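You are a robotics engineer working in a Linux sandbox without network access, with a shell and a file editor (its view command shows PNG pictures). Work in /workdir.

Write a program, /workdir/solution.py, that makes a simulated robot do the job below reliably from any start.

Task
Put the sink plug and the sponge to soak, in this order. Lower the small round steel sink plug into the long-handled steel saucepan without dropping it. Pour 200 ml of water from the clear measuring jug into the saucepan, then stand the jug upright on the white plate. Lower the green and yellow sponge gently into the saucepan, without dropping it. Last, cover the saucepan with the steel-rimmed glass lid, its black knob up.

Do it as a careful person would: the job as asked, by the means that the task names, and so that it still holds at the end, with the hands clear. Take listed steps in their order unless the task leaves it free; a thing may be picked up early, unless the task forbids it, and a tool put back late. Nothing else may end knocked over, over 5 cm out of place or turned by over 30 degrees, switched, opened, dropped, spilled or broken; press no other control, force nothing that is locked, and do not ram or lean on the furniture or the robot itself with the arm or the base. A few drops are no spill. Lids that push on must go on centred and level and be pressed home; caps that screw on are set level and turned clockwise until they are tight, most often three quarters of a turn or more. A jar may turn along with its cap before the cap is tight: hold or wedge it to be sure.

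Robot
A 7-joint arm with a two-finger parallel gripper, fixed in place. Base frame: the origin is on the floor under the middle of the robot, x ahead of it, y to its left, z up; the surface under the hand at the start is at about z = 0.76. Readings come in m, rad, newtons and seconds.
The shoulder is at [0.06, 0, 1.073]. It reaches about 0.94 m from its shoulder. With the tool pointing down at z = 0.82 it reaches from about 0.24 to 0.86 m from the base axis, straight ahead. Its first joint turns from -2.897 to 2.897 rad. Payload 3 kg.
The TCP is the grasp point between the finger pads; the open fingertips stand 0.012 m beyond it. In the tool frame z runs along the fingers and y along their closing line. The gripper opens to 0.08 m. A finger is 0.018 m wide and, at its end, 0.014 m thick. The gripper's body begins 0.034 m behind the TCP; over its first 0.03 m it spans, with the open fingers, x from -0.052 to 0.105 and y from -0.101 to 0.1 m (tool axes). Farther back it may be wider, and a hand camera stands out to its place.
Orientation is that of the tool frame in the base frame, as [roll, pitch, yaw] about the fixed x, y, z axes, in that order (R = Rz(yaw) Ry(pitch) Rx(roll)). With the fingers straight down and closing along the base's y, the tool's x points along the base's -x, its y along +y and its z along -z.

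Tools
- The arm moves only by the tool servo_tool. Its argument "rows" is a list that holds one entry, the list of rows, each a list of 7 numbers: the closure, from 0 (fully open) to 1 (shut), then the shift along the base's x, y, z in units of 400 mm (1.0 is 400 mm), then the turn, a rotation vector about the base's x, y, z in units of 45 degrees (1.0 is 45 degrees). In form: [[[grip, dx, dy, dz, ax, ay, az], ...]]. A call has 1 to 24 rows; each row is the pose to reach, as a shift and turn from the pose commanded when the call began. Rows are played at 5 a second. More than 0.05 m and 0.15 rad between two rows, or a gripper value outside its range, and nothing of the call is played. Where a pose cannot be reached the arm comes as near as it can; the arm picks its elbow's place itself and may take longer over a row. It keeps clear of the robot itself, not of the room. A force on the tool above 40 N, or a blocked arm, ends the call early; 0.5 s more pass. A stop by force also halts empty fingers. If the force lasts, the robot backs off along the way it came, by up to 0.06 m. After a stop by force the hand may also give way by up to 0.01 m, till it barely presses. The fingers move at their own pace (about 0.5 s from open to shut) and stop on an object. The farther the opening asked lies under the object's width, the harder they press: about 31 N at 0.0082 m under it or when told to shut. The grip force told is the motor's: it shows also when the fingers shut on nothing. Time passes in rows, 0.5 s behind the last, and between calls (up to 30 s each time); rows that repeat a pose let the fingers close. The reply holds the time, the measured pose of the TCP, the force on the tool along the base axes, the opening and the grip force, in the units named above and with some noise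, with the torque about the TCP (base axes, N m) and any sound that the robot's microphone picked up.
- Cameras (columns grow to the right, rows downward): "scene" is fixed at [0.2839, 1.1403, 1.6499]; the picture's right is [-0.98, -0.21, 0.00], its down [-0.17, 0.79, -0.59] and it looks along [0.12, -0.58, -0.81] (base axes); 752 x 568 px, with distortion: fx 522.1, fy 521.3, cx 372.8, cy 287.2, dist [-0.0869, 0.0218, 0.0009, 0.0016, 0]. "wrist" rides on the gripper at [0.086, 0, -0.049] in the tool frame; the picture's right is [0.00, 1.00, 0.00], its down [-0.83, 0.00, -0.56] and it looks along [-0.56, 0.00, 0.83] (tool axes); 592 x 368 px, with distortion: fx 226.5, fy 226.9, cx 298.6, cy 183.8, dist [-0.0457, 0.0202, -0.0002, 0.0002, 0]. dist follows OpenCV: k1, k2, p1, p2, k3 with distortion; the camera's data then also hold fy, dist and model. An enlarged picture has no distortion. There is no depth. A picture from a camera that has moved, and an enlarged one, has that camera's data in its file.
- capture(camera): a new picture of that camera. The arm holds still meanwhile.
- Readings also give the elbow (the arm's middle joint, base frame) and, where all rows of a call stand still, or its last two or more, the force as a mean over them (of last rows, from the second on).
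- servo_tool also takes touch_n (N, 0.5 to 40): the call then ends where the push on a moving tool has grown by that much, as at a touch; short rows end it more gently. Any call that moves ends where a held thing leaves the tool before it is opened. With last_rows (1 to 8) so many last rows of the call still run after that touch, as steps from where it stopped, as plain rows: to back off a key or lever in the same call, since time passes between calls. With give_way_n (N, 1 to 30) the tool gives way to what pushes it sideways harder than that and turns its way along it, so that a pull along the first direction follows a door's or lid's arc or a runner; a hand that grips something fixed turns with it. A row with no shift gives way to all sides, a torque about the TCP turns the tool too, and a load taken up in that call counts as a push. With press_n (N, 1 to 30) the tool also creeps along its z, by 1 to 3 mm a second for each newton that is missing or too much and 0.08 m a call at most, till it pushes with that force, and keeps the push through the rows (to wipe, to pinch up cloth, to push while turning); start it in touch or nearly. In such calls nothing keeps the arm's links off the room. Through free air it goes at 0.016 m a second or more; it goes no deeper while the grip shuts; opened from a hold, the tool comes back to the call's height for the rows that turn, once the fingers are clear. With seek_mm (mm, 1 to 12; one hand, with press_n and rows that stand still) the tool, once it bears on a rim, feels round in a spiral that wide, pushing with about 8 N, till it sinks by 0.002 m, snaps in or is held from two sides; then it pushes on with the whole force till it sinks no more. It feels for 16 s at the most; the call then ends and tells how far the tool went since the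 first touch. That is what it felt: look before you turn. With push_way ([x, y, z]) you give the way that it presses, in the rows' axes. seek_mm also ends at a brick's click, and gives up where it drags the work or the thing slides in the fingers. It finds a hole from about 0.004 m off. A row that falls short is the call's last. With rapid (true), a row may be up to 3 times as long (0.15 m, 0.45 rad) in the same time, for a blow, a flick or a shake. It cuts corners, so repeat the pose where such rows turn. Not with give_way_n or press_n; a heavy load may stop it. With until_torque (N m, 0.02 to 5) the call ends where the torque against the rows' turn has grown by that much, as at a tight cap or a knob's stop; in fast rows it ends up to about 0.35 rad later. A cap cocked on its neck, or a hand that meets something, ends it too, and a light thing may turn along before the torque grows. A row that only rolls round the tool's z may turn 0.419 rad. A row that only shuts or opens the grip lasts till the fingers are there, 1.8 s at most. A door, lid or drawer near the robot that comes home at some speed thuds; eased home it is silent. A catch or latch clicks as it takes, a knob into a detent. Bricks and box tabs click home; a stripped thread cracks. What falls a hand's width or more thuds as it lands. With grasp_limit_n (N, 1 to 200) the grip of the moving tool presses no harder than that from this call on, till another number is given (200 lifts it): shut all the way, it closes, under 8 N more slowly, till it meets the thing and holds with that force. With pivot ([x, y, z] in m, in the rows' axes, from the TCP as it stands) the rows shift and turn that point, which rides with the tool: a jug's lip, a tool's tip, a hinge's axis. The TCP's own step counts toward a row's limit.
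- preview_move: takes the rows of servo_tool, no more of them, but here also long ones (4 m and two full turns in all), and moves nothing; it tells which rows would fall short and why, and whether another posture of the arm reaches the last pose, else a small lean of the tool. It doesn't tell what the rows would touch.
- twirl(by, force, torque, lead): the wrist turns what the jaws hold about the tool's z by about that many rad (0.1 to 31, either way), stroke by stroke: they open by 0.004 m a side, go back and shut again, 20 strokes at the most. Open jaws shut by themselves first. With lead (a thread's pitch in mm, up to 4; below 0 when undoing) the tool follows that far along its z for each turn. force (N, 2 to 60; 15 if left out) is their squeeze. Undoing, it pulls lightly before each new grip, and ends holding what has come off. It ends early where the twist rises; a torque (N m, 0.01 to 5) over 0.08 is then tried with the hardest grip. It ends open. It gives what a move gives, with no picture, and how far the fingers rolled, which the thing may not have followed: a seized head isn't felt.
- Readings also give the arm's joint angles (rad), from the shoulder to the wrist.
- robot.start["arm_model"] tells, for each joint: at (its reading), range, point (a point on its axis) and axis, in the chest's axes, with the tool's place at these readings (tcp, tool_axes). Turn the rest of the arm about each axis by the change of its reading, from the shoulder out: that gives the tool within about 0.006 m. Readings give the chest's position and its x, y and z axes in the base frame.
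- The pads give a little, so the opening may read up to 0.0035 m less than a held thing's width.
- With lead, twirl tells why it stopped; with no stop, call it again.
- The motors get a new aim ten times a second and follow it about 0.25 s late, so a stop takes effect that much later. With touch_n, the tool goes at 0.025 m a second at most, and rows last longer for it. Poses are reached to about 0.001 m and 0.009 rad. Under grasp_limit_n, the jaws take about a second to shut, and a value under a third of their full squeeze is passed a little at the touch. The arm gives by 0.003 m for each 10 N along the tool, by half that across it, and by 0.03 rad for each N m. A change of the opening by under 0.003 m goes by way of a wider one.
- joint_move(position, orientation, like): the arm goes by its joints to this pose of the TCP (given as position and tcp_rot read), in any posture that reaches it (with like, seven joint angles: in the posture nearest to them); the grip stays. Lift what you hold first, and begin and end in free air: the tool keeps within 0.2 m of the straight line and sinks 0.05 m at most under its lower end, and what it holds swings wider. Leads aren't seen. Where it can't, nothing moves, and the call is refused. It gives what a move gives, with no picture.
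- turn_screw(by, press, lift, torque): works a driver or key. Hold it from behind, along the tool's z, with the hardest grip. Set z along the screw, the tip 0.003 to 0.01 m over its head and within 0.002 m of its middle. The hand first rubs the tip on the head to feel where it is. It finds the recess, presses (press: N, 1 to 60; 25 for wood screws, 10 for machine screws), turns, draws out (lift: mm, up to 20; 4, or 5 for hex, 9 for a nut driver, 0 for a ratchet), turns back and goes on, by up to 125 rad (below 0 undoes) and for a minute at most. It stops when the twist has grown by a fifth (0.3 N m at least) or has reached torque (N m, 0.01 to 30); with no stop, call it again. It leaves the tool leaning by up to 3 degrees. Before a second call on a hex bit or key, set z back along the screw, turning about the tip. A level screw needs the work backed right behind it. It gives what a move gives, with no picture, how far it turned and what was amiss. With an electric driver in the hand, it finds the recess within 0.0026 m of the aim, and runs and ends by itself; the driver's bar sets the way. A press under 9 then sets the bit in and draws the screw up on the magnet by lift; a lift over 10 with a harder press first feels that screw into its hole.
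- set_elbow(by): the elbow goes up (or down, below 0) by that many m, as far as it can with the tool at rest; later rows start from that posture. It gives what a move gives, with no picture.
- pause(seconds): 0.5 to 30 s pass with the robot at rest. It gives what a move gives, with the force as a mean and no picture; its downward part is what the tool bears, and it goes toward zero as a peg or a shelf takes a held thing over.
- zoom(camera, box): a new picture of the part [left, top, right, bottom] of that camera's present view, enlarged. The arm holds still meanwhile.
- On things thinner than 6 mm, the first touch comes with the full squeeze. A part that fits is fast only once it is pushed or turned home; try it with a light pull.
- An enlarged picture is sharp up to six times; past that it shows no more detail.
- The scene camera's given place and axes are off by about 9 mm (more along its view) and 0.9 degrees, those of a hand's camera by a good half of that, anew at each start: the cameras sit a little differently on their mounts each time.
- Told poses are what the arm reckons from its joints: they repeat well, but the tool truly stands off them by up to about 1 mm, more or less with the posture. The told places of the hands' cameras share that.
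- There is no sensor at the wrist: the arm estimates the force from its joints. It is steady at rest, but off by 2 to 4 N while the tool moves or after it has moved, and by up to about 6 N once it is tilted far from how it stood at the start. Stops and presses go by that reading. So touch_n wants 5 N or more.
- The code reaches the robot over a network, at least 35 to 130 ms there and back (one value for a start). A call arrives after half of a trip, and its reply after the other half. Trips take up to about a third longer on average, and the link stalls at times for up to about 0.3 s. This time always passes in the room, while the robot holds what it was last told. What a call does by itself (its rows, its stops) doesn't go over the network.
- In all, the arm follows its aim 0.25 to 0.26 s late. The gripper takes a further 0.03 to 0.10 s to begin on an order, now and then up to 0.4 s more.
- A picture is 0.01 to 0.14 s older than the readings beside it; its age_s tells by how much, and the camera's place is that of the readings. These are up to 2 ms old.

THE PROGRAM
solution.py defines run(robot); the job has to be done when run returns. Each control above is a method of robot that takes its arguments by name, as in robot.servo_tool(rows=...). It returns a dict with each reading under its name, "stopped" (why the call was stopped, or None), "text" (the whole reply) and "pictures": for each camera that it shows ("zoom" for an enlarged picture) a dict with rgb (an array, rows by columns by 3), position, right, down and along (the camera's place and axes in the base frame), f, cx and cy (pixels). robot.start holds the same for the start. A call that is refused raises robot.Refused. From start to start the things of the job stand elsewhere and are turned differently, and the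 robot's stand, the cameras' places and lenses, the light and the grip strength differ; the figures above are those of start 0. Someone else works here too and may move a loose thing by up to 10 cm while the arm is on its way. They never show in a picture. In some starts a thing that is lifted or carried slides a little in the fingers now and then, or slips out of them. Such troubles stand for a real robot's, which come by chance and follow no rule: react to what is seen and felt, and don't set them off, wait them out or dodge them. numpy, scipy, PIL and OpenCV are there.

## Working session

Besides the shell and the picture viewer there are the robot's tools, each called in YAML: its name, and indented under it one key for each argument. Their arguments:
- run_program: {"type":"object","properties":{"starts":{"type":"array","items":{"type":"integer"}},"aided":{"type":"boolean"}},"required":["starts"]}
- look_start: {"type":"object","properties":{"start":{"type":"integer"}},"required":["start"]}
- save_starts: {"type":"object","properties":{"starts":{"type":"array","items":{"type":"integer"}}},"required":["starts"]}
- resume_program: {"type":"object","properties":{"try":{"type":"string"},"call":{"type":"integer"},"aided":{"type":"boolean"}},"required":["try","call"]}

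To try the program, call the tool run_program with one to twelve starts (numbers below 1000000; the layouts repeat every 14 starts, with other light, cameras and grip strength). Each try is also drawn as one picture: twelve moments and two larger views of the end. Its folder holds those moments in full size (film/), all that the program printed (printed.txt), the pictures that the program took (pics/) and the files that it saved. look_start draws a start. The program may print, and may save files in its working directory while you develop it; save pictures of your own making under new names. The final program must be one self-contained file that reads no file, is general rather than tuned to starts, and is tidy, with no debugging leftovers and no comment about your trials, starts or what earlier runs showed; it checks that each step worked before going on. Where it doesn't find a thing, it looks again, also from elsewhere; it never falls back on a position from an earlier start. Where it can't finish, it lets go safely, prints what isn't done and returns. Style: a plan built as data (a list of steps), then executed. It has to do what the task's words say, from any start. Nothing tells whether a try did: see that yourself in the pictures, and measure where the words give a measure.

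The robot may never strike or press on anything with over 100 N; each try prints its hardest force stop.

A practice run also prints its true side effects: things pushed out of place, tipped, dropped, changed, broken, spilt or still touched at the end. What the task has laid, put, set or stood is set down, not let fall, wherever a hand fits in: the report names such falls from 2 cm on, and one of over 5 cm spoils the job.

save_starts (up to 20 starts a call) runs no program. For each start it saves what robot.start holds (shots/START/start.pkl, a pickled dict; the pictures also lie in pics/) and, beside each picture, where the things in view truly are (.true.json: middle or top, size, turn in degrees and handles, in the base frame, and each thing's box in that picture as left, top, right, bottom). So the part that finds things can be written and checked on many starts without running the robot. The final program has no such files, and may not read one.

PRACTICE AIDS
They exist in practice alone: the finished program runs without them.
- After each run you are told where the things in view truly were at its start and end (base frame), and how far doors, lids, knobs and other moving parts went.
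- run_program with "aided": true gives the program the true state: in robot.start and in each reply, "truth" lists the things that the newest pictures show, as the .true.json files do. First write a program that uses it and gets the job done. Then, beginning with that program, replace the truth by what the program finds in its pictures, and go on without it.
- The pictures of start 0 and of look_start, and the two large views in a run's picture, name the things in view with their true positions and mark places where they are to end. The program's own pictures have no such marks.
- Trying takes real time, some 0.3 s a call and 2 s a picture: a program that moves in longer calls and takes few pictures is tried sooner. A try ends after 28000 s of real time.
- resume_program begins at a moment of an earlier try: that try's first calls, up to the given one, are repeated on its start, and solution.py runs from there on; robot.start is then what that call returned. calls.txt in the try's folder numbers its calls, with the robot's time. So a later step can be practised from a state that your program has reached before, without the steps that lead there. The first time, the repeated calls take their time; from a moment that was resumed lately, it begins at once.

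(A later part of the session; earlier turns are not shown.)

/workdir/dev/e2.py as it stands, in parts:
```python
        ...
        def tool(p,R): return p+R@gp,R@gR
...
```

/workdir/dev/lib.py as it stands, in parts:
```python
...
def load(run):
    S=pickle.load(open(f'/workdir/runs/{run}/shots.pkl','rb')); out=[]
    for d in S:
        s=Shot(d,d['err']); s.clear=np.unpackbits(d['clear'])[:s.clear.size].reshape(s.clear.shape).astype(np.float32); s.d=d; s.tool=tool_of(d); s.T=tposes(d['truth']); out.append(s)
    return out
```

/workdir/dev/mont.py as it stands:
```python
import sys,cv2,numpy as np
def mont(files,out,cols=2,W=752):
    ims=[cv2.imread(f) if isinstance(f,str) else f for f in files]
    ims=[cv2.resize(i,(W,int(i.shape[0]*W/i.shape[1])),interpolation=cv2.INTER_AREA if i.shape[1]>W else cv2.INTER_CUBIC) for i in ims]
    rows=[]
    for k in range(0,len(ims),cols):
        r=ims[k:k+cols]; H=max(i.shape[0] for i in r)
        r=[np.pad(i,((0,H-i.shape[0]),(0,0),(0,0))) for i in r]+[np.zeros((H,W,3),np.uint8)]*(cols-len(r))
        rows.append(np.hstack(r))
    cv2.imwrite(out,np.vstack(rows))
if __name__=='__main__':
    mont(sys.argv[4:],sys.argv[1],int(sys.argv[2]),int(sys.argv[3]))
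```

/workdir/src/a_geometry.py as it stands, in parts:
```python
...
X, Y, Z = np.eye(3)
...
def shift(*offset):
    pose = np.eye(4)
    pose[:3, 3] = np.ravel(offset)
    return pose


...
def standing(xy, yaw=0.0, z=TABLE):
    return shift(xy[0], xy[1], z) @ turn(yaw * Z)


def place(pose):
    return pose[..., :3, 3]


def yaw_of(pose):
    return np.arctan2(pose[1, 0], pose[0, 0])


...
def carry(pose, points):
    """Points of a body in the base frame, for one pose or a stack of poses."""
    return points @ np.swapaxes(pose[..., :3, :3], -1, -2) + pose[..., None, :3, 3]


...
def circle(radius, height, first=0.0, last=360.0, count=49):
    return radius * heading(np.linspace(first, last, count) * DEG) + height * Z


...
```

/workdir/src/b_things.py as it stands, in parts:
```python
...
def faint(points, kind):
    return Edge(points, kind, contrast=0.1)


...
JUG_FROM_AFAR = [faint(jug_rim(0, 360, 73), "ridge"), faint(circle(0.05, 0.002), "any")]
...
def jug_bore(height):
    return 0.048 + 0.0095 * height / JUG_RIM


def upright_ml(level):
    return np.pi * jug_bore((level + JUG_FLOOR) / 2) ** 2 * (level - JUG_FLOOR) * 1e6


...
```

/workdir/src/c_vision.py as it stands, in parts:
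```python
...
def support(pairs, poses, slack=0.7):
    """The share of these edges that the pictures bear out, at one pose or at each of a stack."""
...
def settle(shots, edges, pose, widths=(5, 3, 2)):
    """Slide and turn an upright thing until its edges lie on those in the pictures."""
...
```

View /workdir/view/a.png

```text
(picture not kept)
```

```bash
cd /workdir && ls src runs | tr '\n' ' ' && cat > dev/t12.py <<'E'
from lib import *
S=load(sys.argv[1])
for i in map(int,sys.argv[2:]):
    s=S[i]; d=s.d
    if d['held']:
        pose=s.tool@S[i+2].d['seat']
    else: pose=d['where']['jug']
    pose=standing(place(pose),yaw_of(pose),pose[2,3]) if not d['held'] else pose
    if d['cam']=='scene' or not d['held']: pose=settle([s],JUG_FROM_AFAR,pose)
    hs=np.arange(-0.006,0.12,0.00025)
    sc=np.array([support([(s,faint(circle(jug_bore(h),0),'any'))],shift(carry(pose,h*Z[None])[0]),0) for h in hs])
    pk=[(round(hs[k]*1000,1),round(sc[k],2)) for k in np.argsort(-sc) if sc[k]==sc[max(0,k-5):k+6].max()][:4]
    print(i,d['cam'],d['held'],[(float(a),float(b),round(upright_ml(a/1000))) for a,b in pk],np.median(sc).round(2))
E
python dev/t12.py 010_start8 15 16 23 24 40 41 42 43 45 47 49
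```

```text
runs: 002_start8 003_start8 004_start0 005_start1 005_start10 005_start12 005_start13 005_start14 005_start2 005_start3 005_start4 005_start5 005_start6 005_start7 005_start9 006_start3 007_start3 008_start3 009_start8 010_start8  src: a_geometry.py b_things.py c_vision.py d_arm.py e_job.py 15 wrist None [(44.0, 0.6, 312), (19.3, 0.39, 118), (14.8, 0.36, 84), (65.5, 0.36, 492)] 0.26
16 scene None [(43.5, 0.79, 308), (2.3, 0.52, -9), (-0.5, 0.49, -29), (-2.7, 0.49, -45)] 0.21
23 wrist jug [(44.0, 0.68, 312), (3.0, 0.45, -4), (76.8, 0.44, 590), (5.8, 0.44, 17)] 0.3
24 scene jug [(44.8, 0.79, 319), (5.0, 0.53, 11), (-0.2, 0.45, -27), (21.3, 0.42, 133)] 0.22
40 wrist jug [(17.8, 0.76, 107), (7.8, 0.64, 32), (82.8, 0.51, 644), (-1.2, 0.47, -34)] 0.29
41 scene jug [(16.5, 0.68, 97), (5.3, 0.55, 13), (-2.7, 0.52, -45), (21.5, 0.39, 135)] 0.23
42 wrist None [(18.8, 0.77, 114), (5.8, 0.74, 17), (59.5, 0.48, 441), (64.5, 0.46, 483)] 0.34
43 scene None [(18.8, 0.84, 114), (4.8, 0.78, 10), (65.5, 0.51, 492), (58.8, 0.44, 435)] 0.36
45 scene None [(19.0, 0.85, 116), (4.5, 0.79, 7), (65.5, 0.5, 492), (59.0, 0.45, 437)] 0.37
47 scene None [(18.8, 0.85, 114), (4.3, 0.8, 6), (2.3, 0.76, -9), (65.5, 0.49, 492)] 0.38
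49 scene None [(18.8, 0.87, 114), (4.5, 0.81, 7), (65.5, 0.5, 492), (59.0, 0.46, 437)] 0.37
```

```bash
cd /workdir && cat src/c_vision.py | sed -n 55,215p
```

```text
            at = middle[..., None, :] + (offsets + extra)[:, None] * normal[..., None, :]
            return np.mean([sample(self.channels[edge.channel], at + share * along[..., None, :])
                            for share in (-0.375, -0.125, 0.125, 0.375)], 0)

        if edge.kind == "ridge":
            contrast = 2 * across(0.0) - across(-2.5) - across(2.5)
        else:
            contrast = across(-1.2) - across(1.2)
        contrast /= edge.contrast * sample(self.brightness, middle)[..., None]
        seen = sample(self.clear, middle, "constant") > 0.99
        return abs(contrast) if edge.kind == "any" else contrast, middle, normal, seen


def sample(image, pixels, mode="nearest"):
    return map_coordinates(image, [pixels[..., 1], pixels[..., 0]], order=1, mode=mode)


def support(pairs, poses, slack=0.7):
    """The share of these edges that the pictures bear out, at one pose or at each of a stack."""
    found = visible = pieces = 0
    for shot, edge in pairs:
        contrast, _, _, seen = shot.response(edge, poses, np.array([-slack, 0, slack]))
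        strength = contrast.max(-1)
        found = found + (np.tanh(strength) / (1 + (strength / 8) ** 4) * seen).sum(-1)
        visible, pieces = visible + seen.sum(-1), pieces + seen.shape[-1]
    return found / np.maximum(visible, 0.3 * pieces)


def likeness(shot, shape, grid):
    """For each place of a square grid on the table: the evidence that the thing stands there, and its weight."""
    cell = grid[0, 1, 0] - grid[0, 0, 0]
    span = np.arange(-round(0.1 / cell), round(0.1 / cell) + 1) * cell
    spoke = span + 1j * span[:, None]
    radius, outward = abs(spoke), np.exp(1j * np.angle(spoke))

    def from_above(height, *images):
        pixels = shot.project(grid + height * Z).astype(np.float32)
        return [cv2.remap(image, pixels, None, cv2.INTER_LINEAR) for image in (shot.clear, *images)]

    def gather(image, kernel):
        return cv2.filter2D(image.astype(np.float32), -1, kernel.astype(np.float32), borderType=cv2.BORDER_CONSTANT)

    evidence, weight = [], []
    for ring in shape.rings:
        clear, image, brightness = from_above(ring.points[0, 2], shot.channels[ring.channel], shot.brightness)
        dy, dx = np.gradient(cv2.GaussianBlur(image, (0, 0), 0.8))
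        if ring.kind == "any":
            field, wanted = (dx + 1j * dy) ** 2 / (np.hypot(dx, dy) + 1e-6), outward ** 2
        elif ring.kind == "ridge":
            (dxy, dxx), dyy = np.gradient(dx), np.gradient(dy, axis=0)
            field, wanted = dyy - dxx - 2j * dxy, outward ** 2
        else:
            field, wanted = -dx - 1j * dy, outward * np.sign(ring.points[1, 1])
        field = field / np.hypot(abs(field), 0.25 * ring.contrast * (brightness + 1)) * clear
        band = np.exp(-((radius - np.hypot(*ring.points[0, :2])) / cell) ** 2)
        band /= band.sum()
        evidence.append(sum(gather(part(field ** power), band * part(wanted ** power)) / 2
                            for part in (np.real, np.imag) for power in (1, 3)))
        weight.append(gather(clear, band))
    for colour, inner, outer, height in shape.patches:
        clear, image = from_above(height, shot.colours[colour])
        band = (radius >= inner) & (radius <= outer)
        evidence.append(gather(image * clear, 0.5 * band / band.sum()))
        weight.append(gather(clear, 0.5 * band / band.sum()))
    whole = len(shape.rings) + 0.5 * len(shape.patches)
    return sum(evidence) / whole, sum(weight) / whole


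def candidates(shots, shape, around, reach, count=6):
    """The likeliest places for a thing within reach of a point."""
    span = np.arange(-reach - 0.1, reach + 0.1, 0.002)
    grid = around + np.stack([*np.meshgrid(span, span), np.zeros((len(span), len(span)))], -1)
    evidence, weight = np.sum([likeness(shot, shape, grid) for shot in shots], 0)
    score = evidence / np.maximum(weight, 0.3 + 0.3 * len(shots)) * (np.hypot(span, span[:, None]) < reach)
    peaks = (score == maximum_filter(score, 15)) & (score > max(0.1, 0.6 * score.max()))
    return grid[peaks][np.argsort(-score[peaks])[:count]]


def trace(shot, edge, pose, width):
    """Where the pieces of an edge really show, within width pixels of where the pose puts them."""
    offsets = np.arange(-width, width + 0.01, 0.5)
    contrast, middle, normal, seen = shot.response(edge, pose, offsets)
    best = (contrast * (1 - 0.4 * (offsets / width) ** 2)).argmax(1)
    inner = np.clip(best, 1, len(offsets) - 2)
    before, peak, after = (contrast[np.arange(len(best)), inner + step] for step in (-1, 0, 1))
    offset = offsets[inner] + 0.5 * np.clip((after - before) / np.maximum(4 * peak - 2 * before - 2 * after, 1e-6), -1, 1)
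    return middle + offset[:, None] * normal, normal * (seen * (best == inner) * np.clip(2 * peak - 0.5, 0, 1))[:, None]


def miss(shot, edge, pose, pixels, normal):
    """By how many pixels the pieces of an edge lie beside their traced places."""
    ends = shot.project(carry(pose, edge.points))
    return (((ends[1:] + ends[:-1]) / 2 - pixels) * normal).sum(1)


def fit(sightings, spread, widths):
    """Find the numbers, each expected within its spread, that lay sightings(numbers) on the edges in the pictures."""
    numbers = np.zeros(len(spread))
    for width in widths:
        traced = [trace(shot, edge, pose, width) for shot, edge, pose in sightings(numbers)]

        def misses(values):
            return np.concatenate([values / spread, *(miss(*seen, *at) for seen, at in zip(sightings(values), traced))])

        numbers = least_squares(misses, numbers, x_scale=spread, loss="soft_l1", f_scale=0.5, max_nfev=12).x
    return numbers


def settle(shots, edges, pose, widths=(5, 3, 2)):
    """Slide and turn an upright thing until its edges lie on those in the pictures."""
    def moved(numbers):
        return pose @ standing(numbers, numbers[2], 0.0)

    return moved(fit(lambda numbers: product(shots, edges, [moved(numbers)]),
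                     np.array([0.01, 0.01, 0.05]), widths))


def silhouette(shot, shape, pose):
    points = np.concatenate([ring.points for ring in shape.rings])
    hull = cv2.convexHull(shot.project(carry(pose, points)).astype(np.float32), clockwise=True, returnPoints=False)
    return faint(polyline(points[[*hull[:, 0], hull[0, 0]]], 60), "step")


def quality(shots, shape, pose):
    scores = parts(shots, shape, pose)
    return (np.mean(scores) + min(scores)) / 2


def parts(shots, shape, pose):
    """From 0 to 1: how well the pictures show each feature of a thing at this pose."""
    scores = [support(product(shots, edges), pose) for edges in [*([ring] for ring in shape.rings), shape.marks] if edges]
    for colour, inner, outer, height in shape.patches:
        points = carry(pose, np.concatenate([circle(radius, height) for radius in np.linspace(inner, outer, 5)[1:]]))
        seen = np.array([sample(shot.clear, shot.project(points), "constant") for shot in shots])
        found = np.array([sample(shot.colours[colour], shot.project(points)) for shot in shots])
        scores.append(((found * seen).sum() + 5) / (seen.sum() + 10))
    if shape.clear:
        scores.append(support([(shot, silhouette(shot, shape, pose)) for shot in shots], pose))
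    return np.array(scores)


def search(shots, name, around, reach):
    """The pose within reach of a point at which the pictures show a thing best, and how well they show it."""
    shape, best = SHAPES[name], (None, 0.0)
    for spot in candidates(shots, shape, around, reach):
        pose = settle(shots, shape.rings, shift(spot)) if shape.rings else shift(spot)
        if shape.marks:
            turned = np.array([pose @ turn(yaw * DEG * Z) for yaw in np.arange(0, 360, 1.5)])
            pose = turned[support(product(shots, shape.marks), turned, 1.5).argmax()]
            pose = settle(shots, [*shape.rings, *shape.marks], pose)
        best = max(best, (pose, quality(shots, shape, pose)), key=lambda found: found[1])
    return best


def calibrate(errors, views, pads):
    """Correct the cameras' mounting errors till all views of things and of the finger pads agree.

    A view is (shot, name, the pose seen in it), a pad is (shot, edge, the tool's pose). Gives the things' poses.
    """
    first = {name: pose for _, name, pose in views}
    traced = [(shot, edge, pose, None, *trace(shot, edge, pose, 50)) for shot, edge, pose in pads]
```

```bash
cd /workdir && wc -l src/*.py dev/hook.py && cat src/a_geometry.py src/b_things.py
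```

```text
   85 src/a_geometry.py
  150 src/b_things.py
  236 src/c_vision.py
  148 src/d_arm.py
  397 src/e_job.py
   57 dev/hook.py
 1073 total
"""Soak the plug and the sponge: plug into the saucepan, 200 ml of water, jug onto the plate, sponge in, lid on.

Poses are 4 x 4 matrices in the base frame; lengths are in metres and angles in radians.
"""
from dataclasses import dataclass, field
from functools import cached_property
from itertools import islice, product
from operator import itemgetter

import cv2
import numpy as np
from scipy.ndimage import map_coordinates, maximum_filter
from scipy.optimize import brentq, least_squares
from scipy.spatial.transform import Rotation

TABLE = 0.76
DEG = np.pi / 180
X, Y, Z = np.eye(3)
second = itemgetter(1)


# ---------------------------------------------------------------- geometry

def shift(*offset):
    pose = np.eye(4)
    pose[:3, 3] = np.ravel(offset)
    return pose


def turn(vector):
    pose = np.eye(4)
    pose[:3, :3] = cv2.Rodrigues(np.asarray(vector, float))[0]
    return pose


def rotvec(rotation):
    return Rotation.from_matrix(rotation).as_rotvec()


def standing(xy, yaw=0.0, z=TABLE):
    return shift(xy[0], xy[1], z) @ turn(yaw * Z)


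def place(pose):
    return pose[..., :3, 3]


def yaw_of(pose):
    return np.arctan2(pose[1, 0], pose[0, 0])


def heading(angle):
    return np.stack([np.cos(angle), np.sin(angle), np.zeros_like(angle)], -1)


def carry(pose, points):
    """Points of a body in the base frame, for one pose or a stack of poses."""
    return points @ np.swapaxes(pose[..., :3, :3], -1, -2) + pose[..., None, :3, 3]


def gap(first, second):
    """The distance and the angle between two poses."""
    return (np.linalg.norm(place(first) - place(second)),
            np.linalg.norm(rotvec(first[:3, :3].T @ second[:3, :3])))


def blend(first, second, share):
    pose = first @ turn(share * rotvec(first[:3, :3].T @ second[:3, :3]))
    return shift(share * (place(second) - place(first))) @ pose


def circle(radius, height, first=0.0, last=360.0, count=49):
    return radius * heading(np.linspace(first, last, count) * DEG) + height * Z


def polyline(corners, pieces):
    corners = np.array(corners, float)
    length = np.r_[0, np.cumsum(np.linalg.norm(np.diff(corners, axis=0), axis=1))]
    return np.stack([np.interp(np.linspace(0, length[-1], pieces + 1), length, column) for column in corners.T], -1)


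def lattice(*values):
    return np.array(list(product(*values)), float)


# ---------------------------------------------------------------- the things, each in its own frame
# The origin is the middle of the foot; x points to the handle, or along the sponge.

@dataclass
class Edge:
    """A line that shows in pictures: a 'step' is brighter on its left, a 'ridge' on it, 'any' on either side."""
    points: np.ndarray
    kind: str = "step"
    channel: str = "light"
    contrast: float = 0.3


@dataclass
class Shape:
    """Edges that look the same from all sides, those that do not, and coloured rings (colour, radii, height)."""
    radius: float
    height: float
    rings: tuple = ()
    marks: tuple = ()
    patches: tuple = ()
    clear: bool = False


def faint(points, kind):
    return Edge(points, kind, contrast=0.1)


def both_sides(corners, pieces):
    left = polyline(corners, pieces)
    return left[::-1], left * [1, -1, 1]


def jug_rim(first, last, count):
    """A part of the jug's rim, which bulges to a spout opposite the handle."""
    angles = np.linspace(first, last, count)
    radius = 0.0589 + 0.0116 * np.exp(-((angles - 180) / 17.5) ** 2)
    return circle(radius[:, None], JUG_RIM, first, last, count)


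PAN_RIM, PAN_FLOOR, PLATE_WELL = 0.0927, 0.005, 0.006
JUG_RIM, JUG_FLOOR = 0.145, 0.0035
JUG_LIP = np.array([-0.071, 0.0, JUG_RIM])
JUG_HANDLE = [(0.062, 0.011, 0.135), (0.082, 0.011, 0.135), (0.097, 0.011, 0.12), (0.097, 0.011, 0.09)]
SPONGE = np.array([0.0475, 0.0325, 0.032])

SHAPES = {
    "saucepan": Shape(
        0.09, PAN_RIM, [Edge(circle(0.0893, PAN_RIM))],
        [Edge(side) for side in both_sides([(0.12, 0.009, 0.085), (0.235, 0.012, 0.094)], 12)],
        [("steel", 0.0, 0.08, PAN_RIM)]),
    "plate": Shape(
        0.095, 0.02, [Edge(circle(0.0947, 0.02))], patches=[("white", 0.04, 0.088, 0.02)]),
    "lid": Shape(
        0.09, 0.058, [Edge(circle(0.0894, 0.01)), Edge(circle(0.08, 0.01)[::-1])],
        patches=[("dark", 0.0, 0.017, 0.055)]),
    "plug": Shape(
        0.034, 0.027, [Edge(circle(0.0335, 0.004, count=25))],
        patches=[("steel", 0.012, 0.03, 0.005)]),
    "sponge": Shape(
        0.056, 0.032,
        marks=[Edge(polyline(SPONGE * [(1, 1, 1), (-1, 1, 1), (-1, -1, 1), (1, -1, 1), (1, 1, 1)], 44),
                    channel="green", contrast=0.15)],
        patches=[("green", 0.0, 0.042, 0.032)]),
    "jug": Shape(
        0.06, JUG_RIM, [faint(circle(0.0589, JUG_RIM), "ridge"), faint(circle(0.0511, JUG_FLOOR), "any")],
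        [faint(jug_rim(155, 205, 13), "ridge"), *(faint(side, "any") for side in both_sides(JUG_HANDLE, 7))],
        [("clear", 0.0, 0.05, 0.07)], clear=True),
    "jar": Shape(
        0.052, 0.141, [Edge(circle(0.0466, 0.141), channel="yellow")], patches=[("yellow", 0.0, 0.046, 0.14)]),
    "grinder": Shape(
        0.068, 0.147, [Edge(circle(0.066, 0.147))], patches=[("cream", 0.0, 0.055, 0.147)]),
}


JUG_FROM_HAND = [faint(points, "any") for points in (
    circle(0.05, 0.001, -70, 70, 21), *both_sides([(0.0165, 0.0479, 0.01), (0.0198, 0.0539, 0.105)], 12),
    carry(shift(0.096, 0, 0.039) @ turn(90 * DEG * Y), circle(0.011, 0.0, -80, 80, 9)))]
JUG_FROM_AFAR = [faint(jug_rim(0, 360, 73), "ridge"), faint(circle(0.05, 0.002), "any")]


def bulk(name):
    """Points all over a thing."""
    shape = SHAPES[name]
    if name == "sponge":
        return SPONGE * lattice((-1, 0, 1), (-1, 1), (0, 1))
    if name == "jug":
        return np.concatenate([jug_rim(0, 360, 25), *(circle(0.05 + 0.07 * z, z, count=25) for z in (0, 0.05, 0.1))])
    if name in ("lid", "plug"):
        return np.r_[circle(shape.radius, 0, count=25), circle(shape.radius / 4, shape.height, count=9)]
    return np.r_[circle(shape.radius, 0, count=25), circle(shape.radius, shape.height, count=25)]


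def posts(name, pose):
    """Upright cylinders (x, y, top, radius) that together enclose a thing."""
    shape = SHAPES[name]
    whole = (0, 0, shape.height, shape.radius)
    parts = np.array({
        "saucepan": [whole, *((x, 0, 0.097, 0.016) for x in np.arange(0.1, 0.26, 0.02))],
        "jug": [whole, (-0.05, 0, JUG_RIM, 0.022), (0.07, 0, 0.138, 0.014), (0.09, 0, 0.138, 0.014)],
        "lid": [(0, 0, 0.02, 0.09), (0, 0, 0.035, 0.06), (0, 0, shape.height, 0.02)],
        "sponge": [(x, 0, shape.height, 0.038) for x in (-0.02, 0.02)]}.get(name, [whole]))
    return np.column_stack([carry(pose, parts[:, :3]), parts[:, 3]])


def jug_bore(height):
    return 0.048 + 0.0095 * height / JUG_RIM


def upright_ml(level):
    return np.pi * jug_bore((level + JUG_FLOOR) / 2) ** 2 * (level - JUG_FLOOR) * 1e6


def waterline(tilt, height=JUG_FLOOR):
    """The x at which the water's surface crosses this height in a jug that has stopped pouring at this tilt."""
    return (JUG_RIM - height) / np.tan(tilt) - 0.065


def tilted_ml(tilt):
    """What stays in the jug at this tilt."""
    heights = np.linspace(JUG_FLOOR, JUG_RIM, 200)
    share = np.clip(waterline(tilt, heights) / jug_bore(heights), -1, 1)
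    areas = jug_bore(heights) ** 2 * (np.arccos(-share) + share * np.sqrt(1 - share ** 2))
    return areas.mean() * (JUG_RIM - JUG_FLOOR) * 1e6


def tilt_leaving(ml):
    return brentq(lambda tilt: tilted_ml(tilt) - max(ml, 1), 5 * DEG, 89 * DEG)


CAMERA, CAMERA_DIP = np.array([0.086, 0, -0.049]), 55.8 * DEG
HAND = np.r_[lattice((-0.018, 0.018), np.linspace(-0.095, 0.095, 11), (-0.034,)),
             lattice((-0.03, 0.03), np.linspace(-0.101, 0.101, 11), (-0.05, -0.1)),
             lattice((-0.052,), (-0.017, 0.017), (-0.045, -0.082))]
HAND_CAMERA = np.array([(x, y, z) for x, z in ((0.095, -0.051), (0.11, -0.072), (0.076, -0.065), (0.04, -0.12))
                        for y in (-0.018, 0, 0.018)])


def finger(opening, side):
    """The corners of one finger, in the tool's frame."""
    tip, knuckle = lattice((-0.01, 0.01), (0, 0.015), (0.011,)), lattice((-0.012, 0.012), (0, 0.027), (-0.024, -0.04))
    return (np.r_[tip, knuckle] + opening / 2 * Y) * [1, side, 1]


def pad_edges(opening):
    """Where the dark pads meet the light fingers, in the tool's frame."""
    borders = ([(0.0113, 0.0081, -0.0038), (0.0113, 0.0081, 0.0062)],
               [(-0.0065, 0.0069, -0.0073), (0.0053, 0.0068, -0.0073)])
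    return [Edge(side) for border in borders for side in both_sides(border + opening / 2 * Y, 5)]
```

```bash
cd /workdir && cat src/c_vision.py
```

```text
# ---------------------------------------------------------------- pictures

BLOOM = 0.28  # pixels by which bright things look larger than they are


class Shot:
    """A picture, its camera (with the mounting error, shared by all its pictures) and what hides parts of it."""

    def __init__(self, picture, error):
        self.picture, self.error = picture, error
        self.rgb = cv2.GaussianBlur(picture["rgb"].astype(np.float32), (0, 0), 0.8) + 8
        red, green, blue = np.moveaxis(self.rgb, -1, 0)
        self.channels = {"light": (green + blue) / 2, "green": green - red, "yellow": green - blue}
        self.brightness = cv2.GaussianBlur(self.channels["light"], (0, 0), 2.5)
        self.clear = np.ones(red.shape, np.float32)
        self.axes = np.column_stack([picture["right"], picture["down"], picture["along"]])

    def project(self, points):
        picture = self.picture
        local = ((points - picture["position"]) @ self.axes - self.error[:3]) @ turn(self.error[3:])[:3, :3]
        depth = np.maximum(local[..., 2], 0.005)
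        x, y = np.clip(local[..., 0] / depth, -3, 3), np.clip(local[..., 1] / depth, -3, 3)
        k1, k2, p1, p2, _ = picture.get("dist", np.zeros(5))
        r2 = x * x + y * y
        swell = 1 + k1 * r2 + k2 * r2 * r2
        x, y = (x * swell + 2 * p1 * x * y + p2 * (r2 + 2 * x * x),
                y * swell + 2 * p2 * x * y + p1 * (r2 + 2 * y * y))
        return np.stack([picture["cx"] + picture["f"] * x, picture["cy"] + picture.get("fy", picture["f"]) * y], -1)

    def hide(self, points):
        cv2.fillConvexPoly(self.clear, cv2.convexHull(np.round(self.project(points)).astype(np.int32)), 0)

    @cached_property
    def colours(self):
        """How well each pixel has each colour, from 0 to 1; brightness counts against the brown table."""
        red, green, blue = np.moveaxis(np.log(self.rgb), -1, 0)
        light, green, yellow = np.log(self.channels["light"]), green - red, green - blue
        brown = (green < -0.12) & (yellow < 0.3)
        light -= np.median(light[brown]) if brown.mean() > 0.03 else np.percentile(light, 10)
        grey = np.clip(2 - 6 * np.hypot(green, yellow), 0, 1)
        measures = {"steel": grey * (light - 0.1) / 0.5, "white": grey * (light - 0.7) / 0.7,
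                    "clear": grey * np.minimum(light + 0.1, 2.0 - light) / 0.3, "dark": (1.1 - light) / 0.5,
                    "cream": np.minimum((light - 0.5) / 0.5, (0.4 - yellow) / 0.1),
                    "green": np.minimum(green - 0.15, yellow + 0.05) / 0.15,
                    "yellow": np.minimum(yellow - 0.4, green + 0.45) / 0.2}
        return {name: np.clip(measure, 0, 1) for name, measure in measures.items()}

    def response(self, edge, pose, offsets):
        """Contrast across each piece of an edge at these pixel offsets, with its places, normals and visibility."""
        ends = self.project(carry(pose, edge.points))
        middle, along = (ends[..., 1:, :] + ends[..., :-1, :]) / 2, np.diff(ends, axis=-2)
        normal = along[..., ::-1] * [-1, 1] / (np.linalg.norm(along, axis=-1, keepdims=True) + 1e-9)

        def across(extra):
            at = middle[..., None, :] + (offsets + extra)[:, None] * normal[..., None, :]
            return np.mean([sample(self.channels[edge.channel], at + share * along[..., None, :])
                            for share in (-0.375, -0.125, 0.125, 0.375)], 0)

        if edge.kind == "ridge":
            contrast = 2 * across(0.0) - across(-2.5) - across(2.5)
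        else:
            contrast = across(-1.2) - across(1.2)
        contrast /= edge.contrast * sample(self.brightness, middle)[..., None]
        seen = sample(self.clear, middle, "constant") > 0.99
        return abs(contrast) if edge.kind == "any" else contrast, middle, normal, seen


def sample(image, pixels, mode="nearest"):
    return map_coordinates(image, [pixels[..., 1], pixels[..., 0]], order=1, mode=mode)


def support(pairs, poses, slack=0.7):
    """The share of these edges that the pictures bear out, at one pose or at each of a stack."""
    found = visible = pieces = 0
    for shot, edge in pairs:
        contrast, _, _, seen = shot.response(edge, poses, np.array([-slack, 0, slack]))
        strength = contrast.max(-1)
        found = found + (np.tanh(strength) / (1 + (strength / 8) ** 4) * seen).sum(-1)
        visible, pieces = visible + seen.sum(-1), pieces + seen.shape[-1]
    return found / np.maximum(visible, 0.3 * pieces)


def likeness(shot, shape, grid):
    """For each place of a square grid on the table: the evidence that the thing stands there, and its weight."""
    cell = grid[0, 1, 0] - grid[0, 0, 0]
    span = np.arange(-round(0.1 / cell), round(0.1 / cell) + 1) * cell
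    spoke = span + 1j * span[:, None]
    radius, outward = abs(spoke), np.exp(1j * np.angle(spoke))

    def from_above(height, *images):
        pixels = shot.project(grid + height * Z).astype(np.float32)
        return [cv2.remap(image, pixels, None, cv2.INTER_LINEAR) for image in (shot.clear, *images)]

    def gather(image, kernel):
        return cv2.filter2D(image.astype(np.float32), -1, kernel.astype(np.float32), borderType=cv2.BORDER_CONSTANT)

    evidence, weight = [], []
    for ring in shape.rings:
        clear, image, brightness = from_above(ring.points[0, 2], shot.channels[ring.channel], shot.brightness)
        dy, dx = np.gradient(cv2.GaussianBlur(image, (0, 0), 0.8))
        if ring.kind == "any":
            field, wanted = (dx + 1j * dy) ** 2 / (np.hypot(dx, dy) + 1e-6), outward ** 2
        elif ring.kind == "ridge":
            (dxy, dxx), dyy = np.gradient(dx), np.gradient(dy, axis=0)
            field, wanted = dyy - dxx - 2j * dxy, outward ** 2
        else:
            field, wanted = -dx - 1j * dy, outward * np.sign(ring.points[1, 1])
        field = field / np.hypot(abs(field), 0.25 * ring.contrast * (brightness + 1)) * clear
        band = np.exp(-((radius - np.hypot(*ring.points[0, :2])) / cell) ** 2)
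        band /= band.sum()
        evidence.append(sum(gather(part(field ** power), band * part(wanted ** power)) / 2
                            for part in (np.real, np.imag) for power in (1, 3)))
        weight.append(gather(clear, band))
    for colour, inner, outer, height in shape.patches:
        clear, image = from_above(height, shot.colours[colour])
        band = (radius >= inner) & (radius <= outer)
        evidence.append(gather(image * clear, 0.5 * band / band.sum()))
        weight.append(gather(clear, 0.5 * band / band.sum()))
    whole = len(shape.rings) + 0.5 * len(shape.patches)
    return sum(evidence) / whole, sum(weight) / whole


def candidates(shots, shape, around, reach, count=6):
    """The likeliest places for a thing within reach of a point."""
    span = np.arange(-reach - 0.1, reach + 0.1, 0.002)
    grid = around + np.stack([*np.meshgrid(span, span), np.zeros((len(span), len(span)))], -1)
    evidence, weight = np.sum([likeness(shot, shape, grid) for shot in shots], 0)
    score = evidence / np.maximum(weight, 0.3 + 0.3 * len(shots)) * (np.hypot(span, span[:, None]) < reach)
    peaks = (score == maximum_filter(score, 15)) & (score > max(0.1, 0.6 * score.max()))
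    return grid[peaks][np.argsort(-score[peaks])[:count]]


def trace(shot, edge, pose, width):
    """Where the pieces of an edge really show, within width pixels of where the pose puts them."""
    offsets = np.arange(-width, width + 0.01, 0.5)
    contrast, middle, normal, seen = shot.response(edge, pose, offsets)
    best = (contrast * (1 - 0.4 * (offsets / width) ** 2)).argmax(1)
    inner = np.clip(best, 1, len(offsets) - 2)
    before, peak, after = (contrast[np.arange(len(best)), inner + step] for step in (-1, 0, 1))
    offset = offsets[inner] + 0.5 * np.clip((after - before) / np.maximum(4 * peak - 2 * before - 2 * after, 1e-6), -1, 1)
    return middle + offset[:, None] * normal, normal * (seen * (best == inner) * np.clip(2 * peak - 0.5, 0, 1))[:, None]


def miss(shot, edge, pose, pixels, normal):
    """By how many pixels the pieces of an edge lie beside their traced places."""
    ends = shot.project(carry(pose, edge.points))
    return (((ends[1:] + ends[:-1]) / 2 - pixels) * normal).sum(1)


def fit(sightings, spread, widths):
    """Find the numbers, each expected within its spread, that lay sightings(numbers) on the edges in the pictures."""
    numbers = np.zeros(len(spread))
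    for width in widths:
        traced = [trace(shot, edge, pose, width) for shot, edge, pose in sightings(numbers)]

        def misses(values):
            return np.concatenate([values / spread, *(miss(*seen, *at) for seen, at in zip(sightings(values), traced))])

        numbers = least_squares(misses, numbers, x_scale=spread, loss="soft_l1", f_scale=0.5, max_nfev=12).x
    return numbers


def settle(shots, edges, pose, widths=(5, 3, 2)):
    """Slide and turn an upright thing until its edges lie on those in the pictures."""
    def moved(numbers):
        return pose @ standing(numbers, numbers[2], 0.0)

    return moved(fit(lambda numbers: product(shots, edges, [moved(numbers)]),
                     np.array([0.01, 0.01, 0.05]), widths))


def silhouette(shot, shape, pose):
    points = np.concatenate([ring.points for ring in shape.rings])
    hull = cv2.convexHull(shot.project(carry(pose, points)).astype(np.float32), clockwise=True, returnPoints=False)
    return faint(polyline(points[[*hull[:, 0], hull[0, 0]]], 60), "step")


def quality(shots, shape, pose):
    scores = parts(shots, shape, pose)
    return (np.mean(scores) + min(scores)) / 2


def parts(shots, shape, pose):
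    """From 0 to 1: how well the pictures show each feature of a thing at this pose."""
    scores = [support(product(shots, edges), pose) for edges in [*([ring] for ring in shape.rings), shape.marks] if edges]
    for colour, inner, outer, height in shape.patches:
        points = carry(pose, np.concatenate([circle(radius, height) for radius in np.linspace(inner, outer, 5)[1:]]))
        seen = np.array([sample(shot.clear, shot.project(points), "constant") for shot in shots])
        found = np.array([sample(shot.colours[colour], shot.project(points)) for shot in shots])
        scores.append(((found * seen).sum() + 5) / (seen.sum() + 10))
    if shape.clear:
        scores.append(support([(shot, silhouette(shot, shape, pose)) for shot in shots], pose))
    return np.array(scores)


def search(shots, name, around, reach):
    """The pose within reach of a point at which the pictures show a thing best, and how well they show it."""
    shape, best = SHAPES[name], (None, 0.0)
    for spot in candidates(shots, shape, around, reach):
        pose = settle(shots, shape.rings, shift(spot)) if shape.rings else shift(spot)
        if shape.marks:
            turned = np.array([pose @ turn(yaw * DEG * Z) for yaw in np.arange(0, 360, 1.5)])
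            pose = turned[support(product(shots, shape.marks), turned, 1.5).argmax()]
            pose = settle(shots, [*shape.rings, *shape.marks], pose)
        best = max(best, (pose, quality(shots, shape, pose)), key=lambda found: found[1])
    return best


def calibrate(errors, views, pads):
    """Correct the cameras' mounting errors till all views of things and of the finger pads agree.

    A view is (shot, name, the pose seen in it), a pad is (shot, edge, the tool's pose). Gives the things' poses.
    """
    first = {name: pose for _, name, pose in views}
    traced = [(shot, edge, pose, None, *trace(shot, edge, pose, 50)) for shot, edge, pose in pads]
    for shot, name, pose in views:
        pose = standing(place(pose), yaw_of(first[name]))
        traced += [(shot, ring, first[name], name, *trace(shot, ring, pose, 3)) for ring in SHAPES[name].rings]
    spread = np.r_[np.repeat([0.004, 0.007, 0.008, 0.012], 3), 0.05, [0.1] * 2 * len(first)]

    def adopt(values):
        errors["wrist"][:], errors["scene"][:] = values[:6], values[6:12]
        return dict(zip(first, (shift(*move, 0) for move in values[13:].reshape(-1, 2))))

    def misses(values):
        moves, parts = adopt(values), [values / spread]
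        for shot, edge, pose, name, pixels, normal in traced:
            bloom = (BLOOM + values[12] * (shot.error is errors["wrist"])) * np.linalg.norm(normal, axis=1)
            parts.append(miss(shot, edge, moves[name] @ pose if name else pose, pixels, normal) + bloom)
        return np.concatenate(parts)

    numbers = least_squares(misses, np.zeros(len(spread)), x_scale=spread, loss="soft_l1").x
    numbers = least_squares(misses, numbers, x_scale=spread, loss="cauchy", f_scale=0.7).x
    return {name: move @ first[name] for name, move in adopt(numbers).items()}
```

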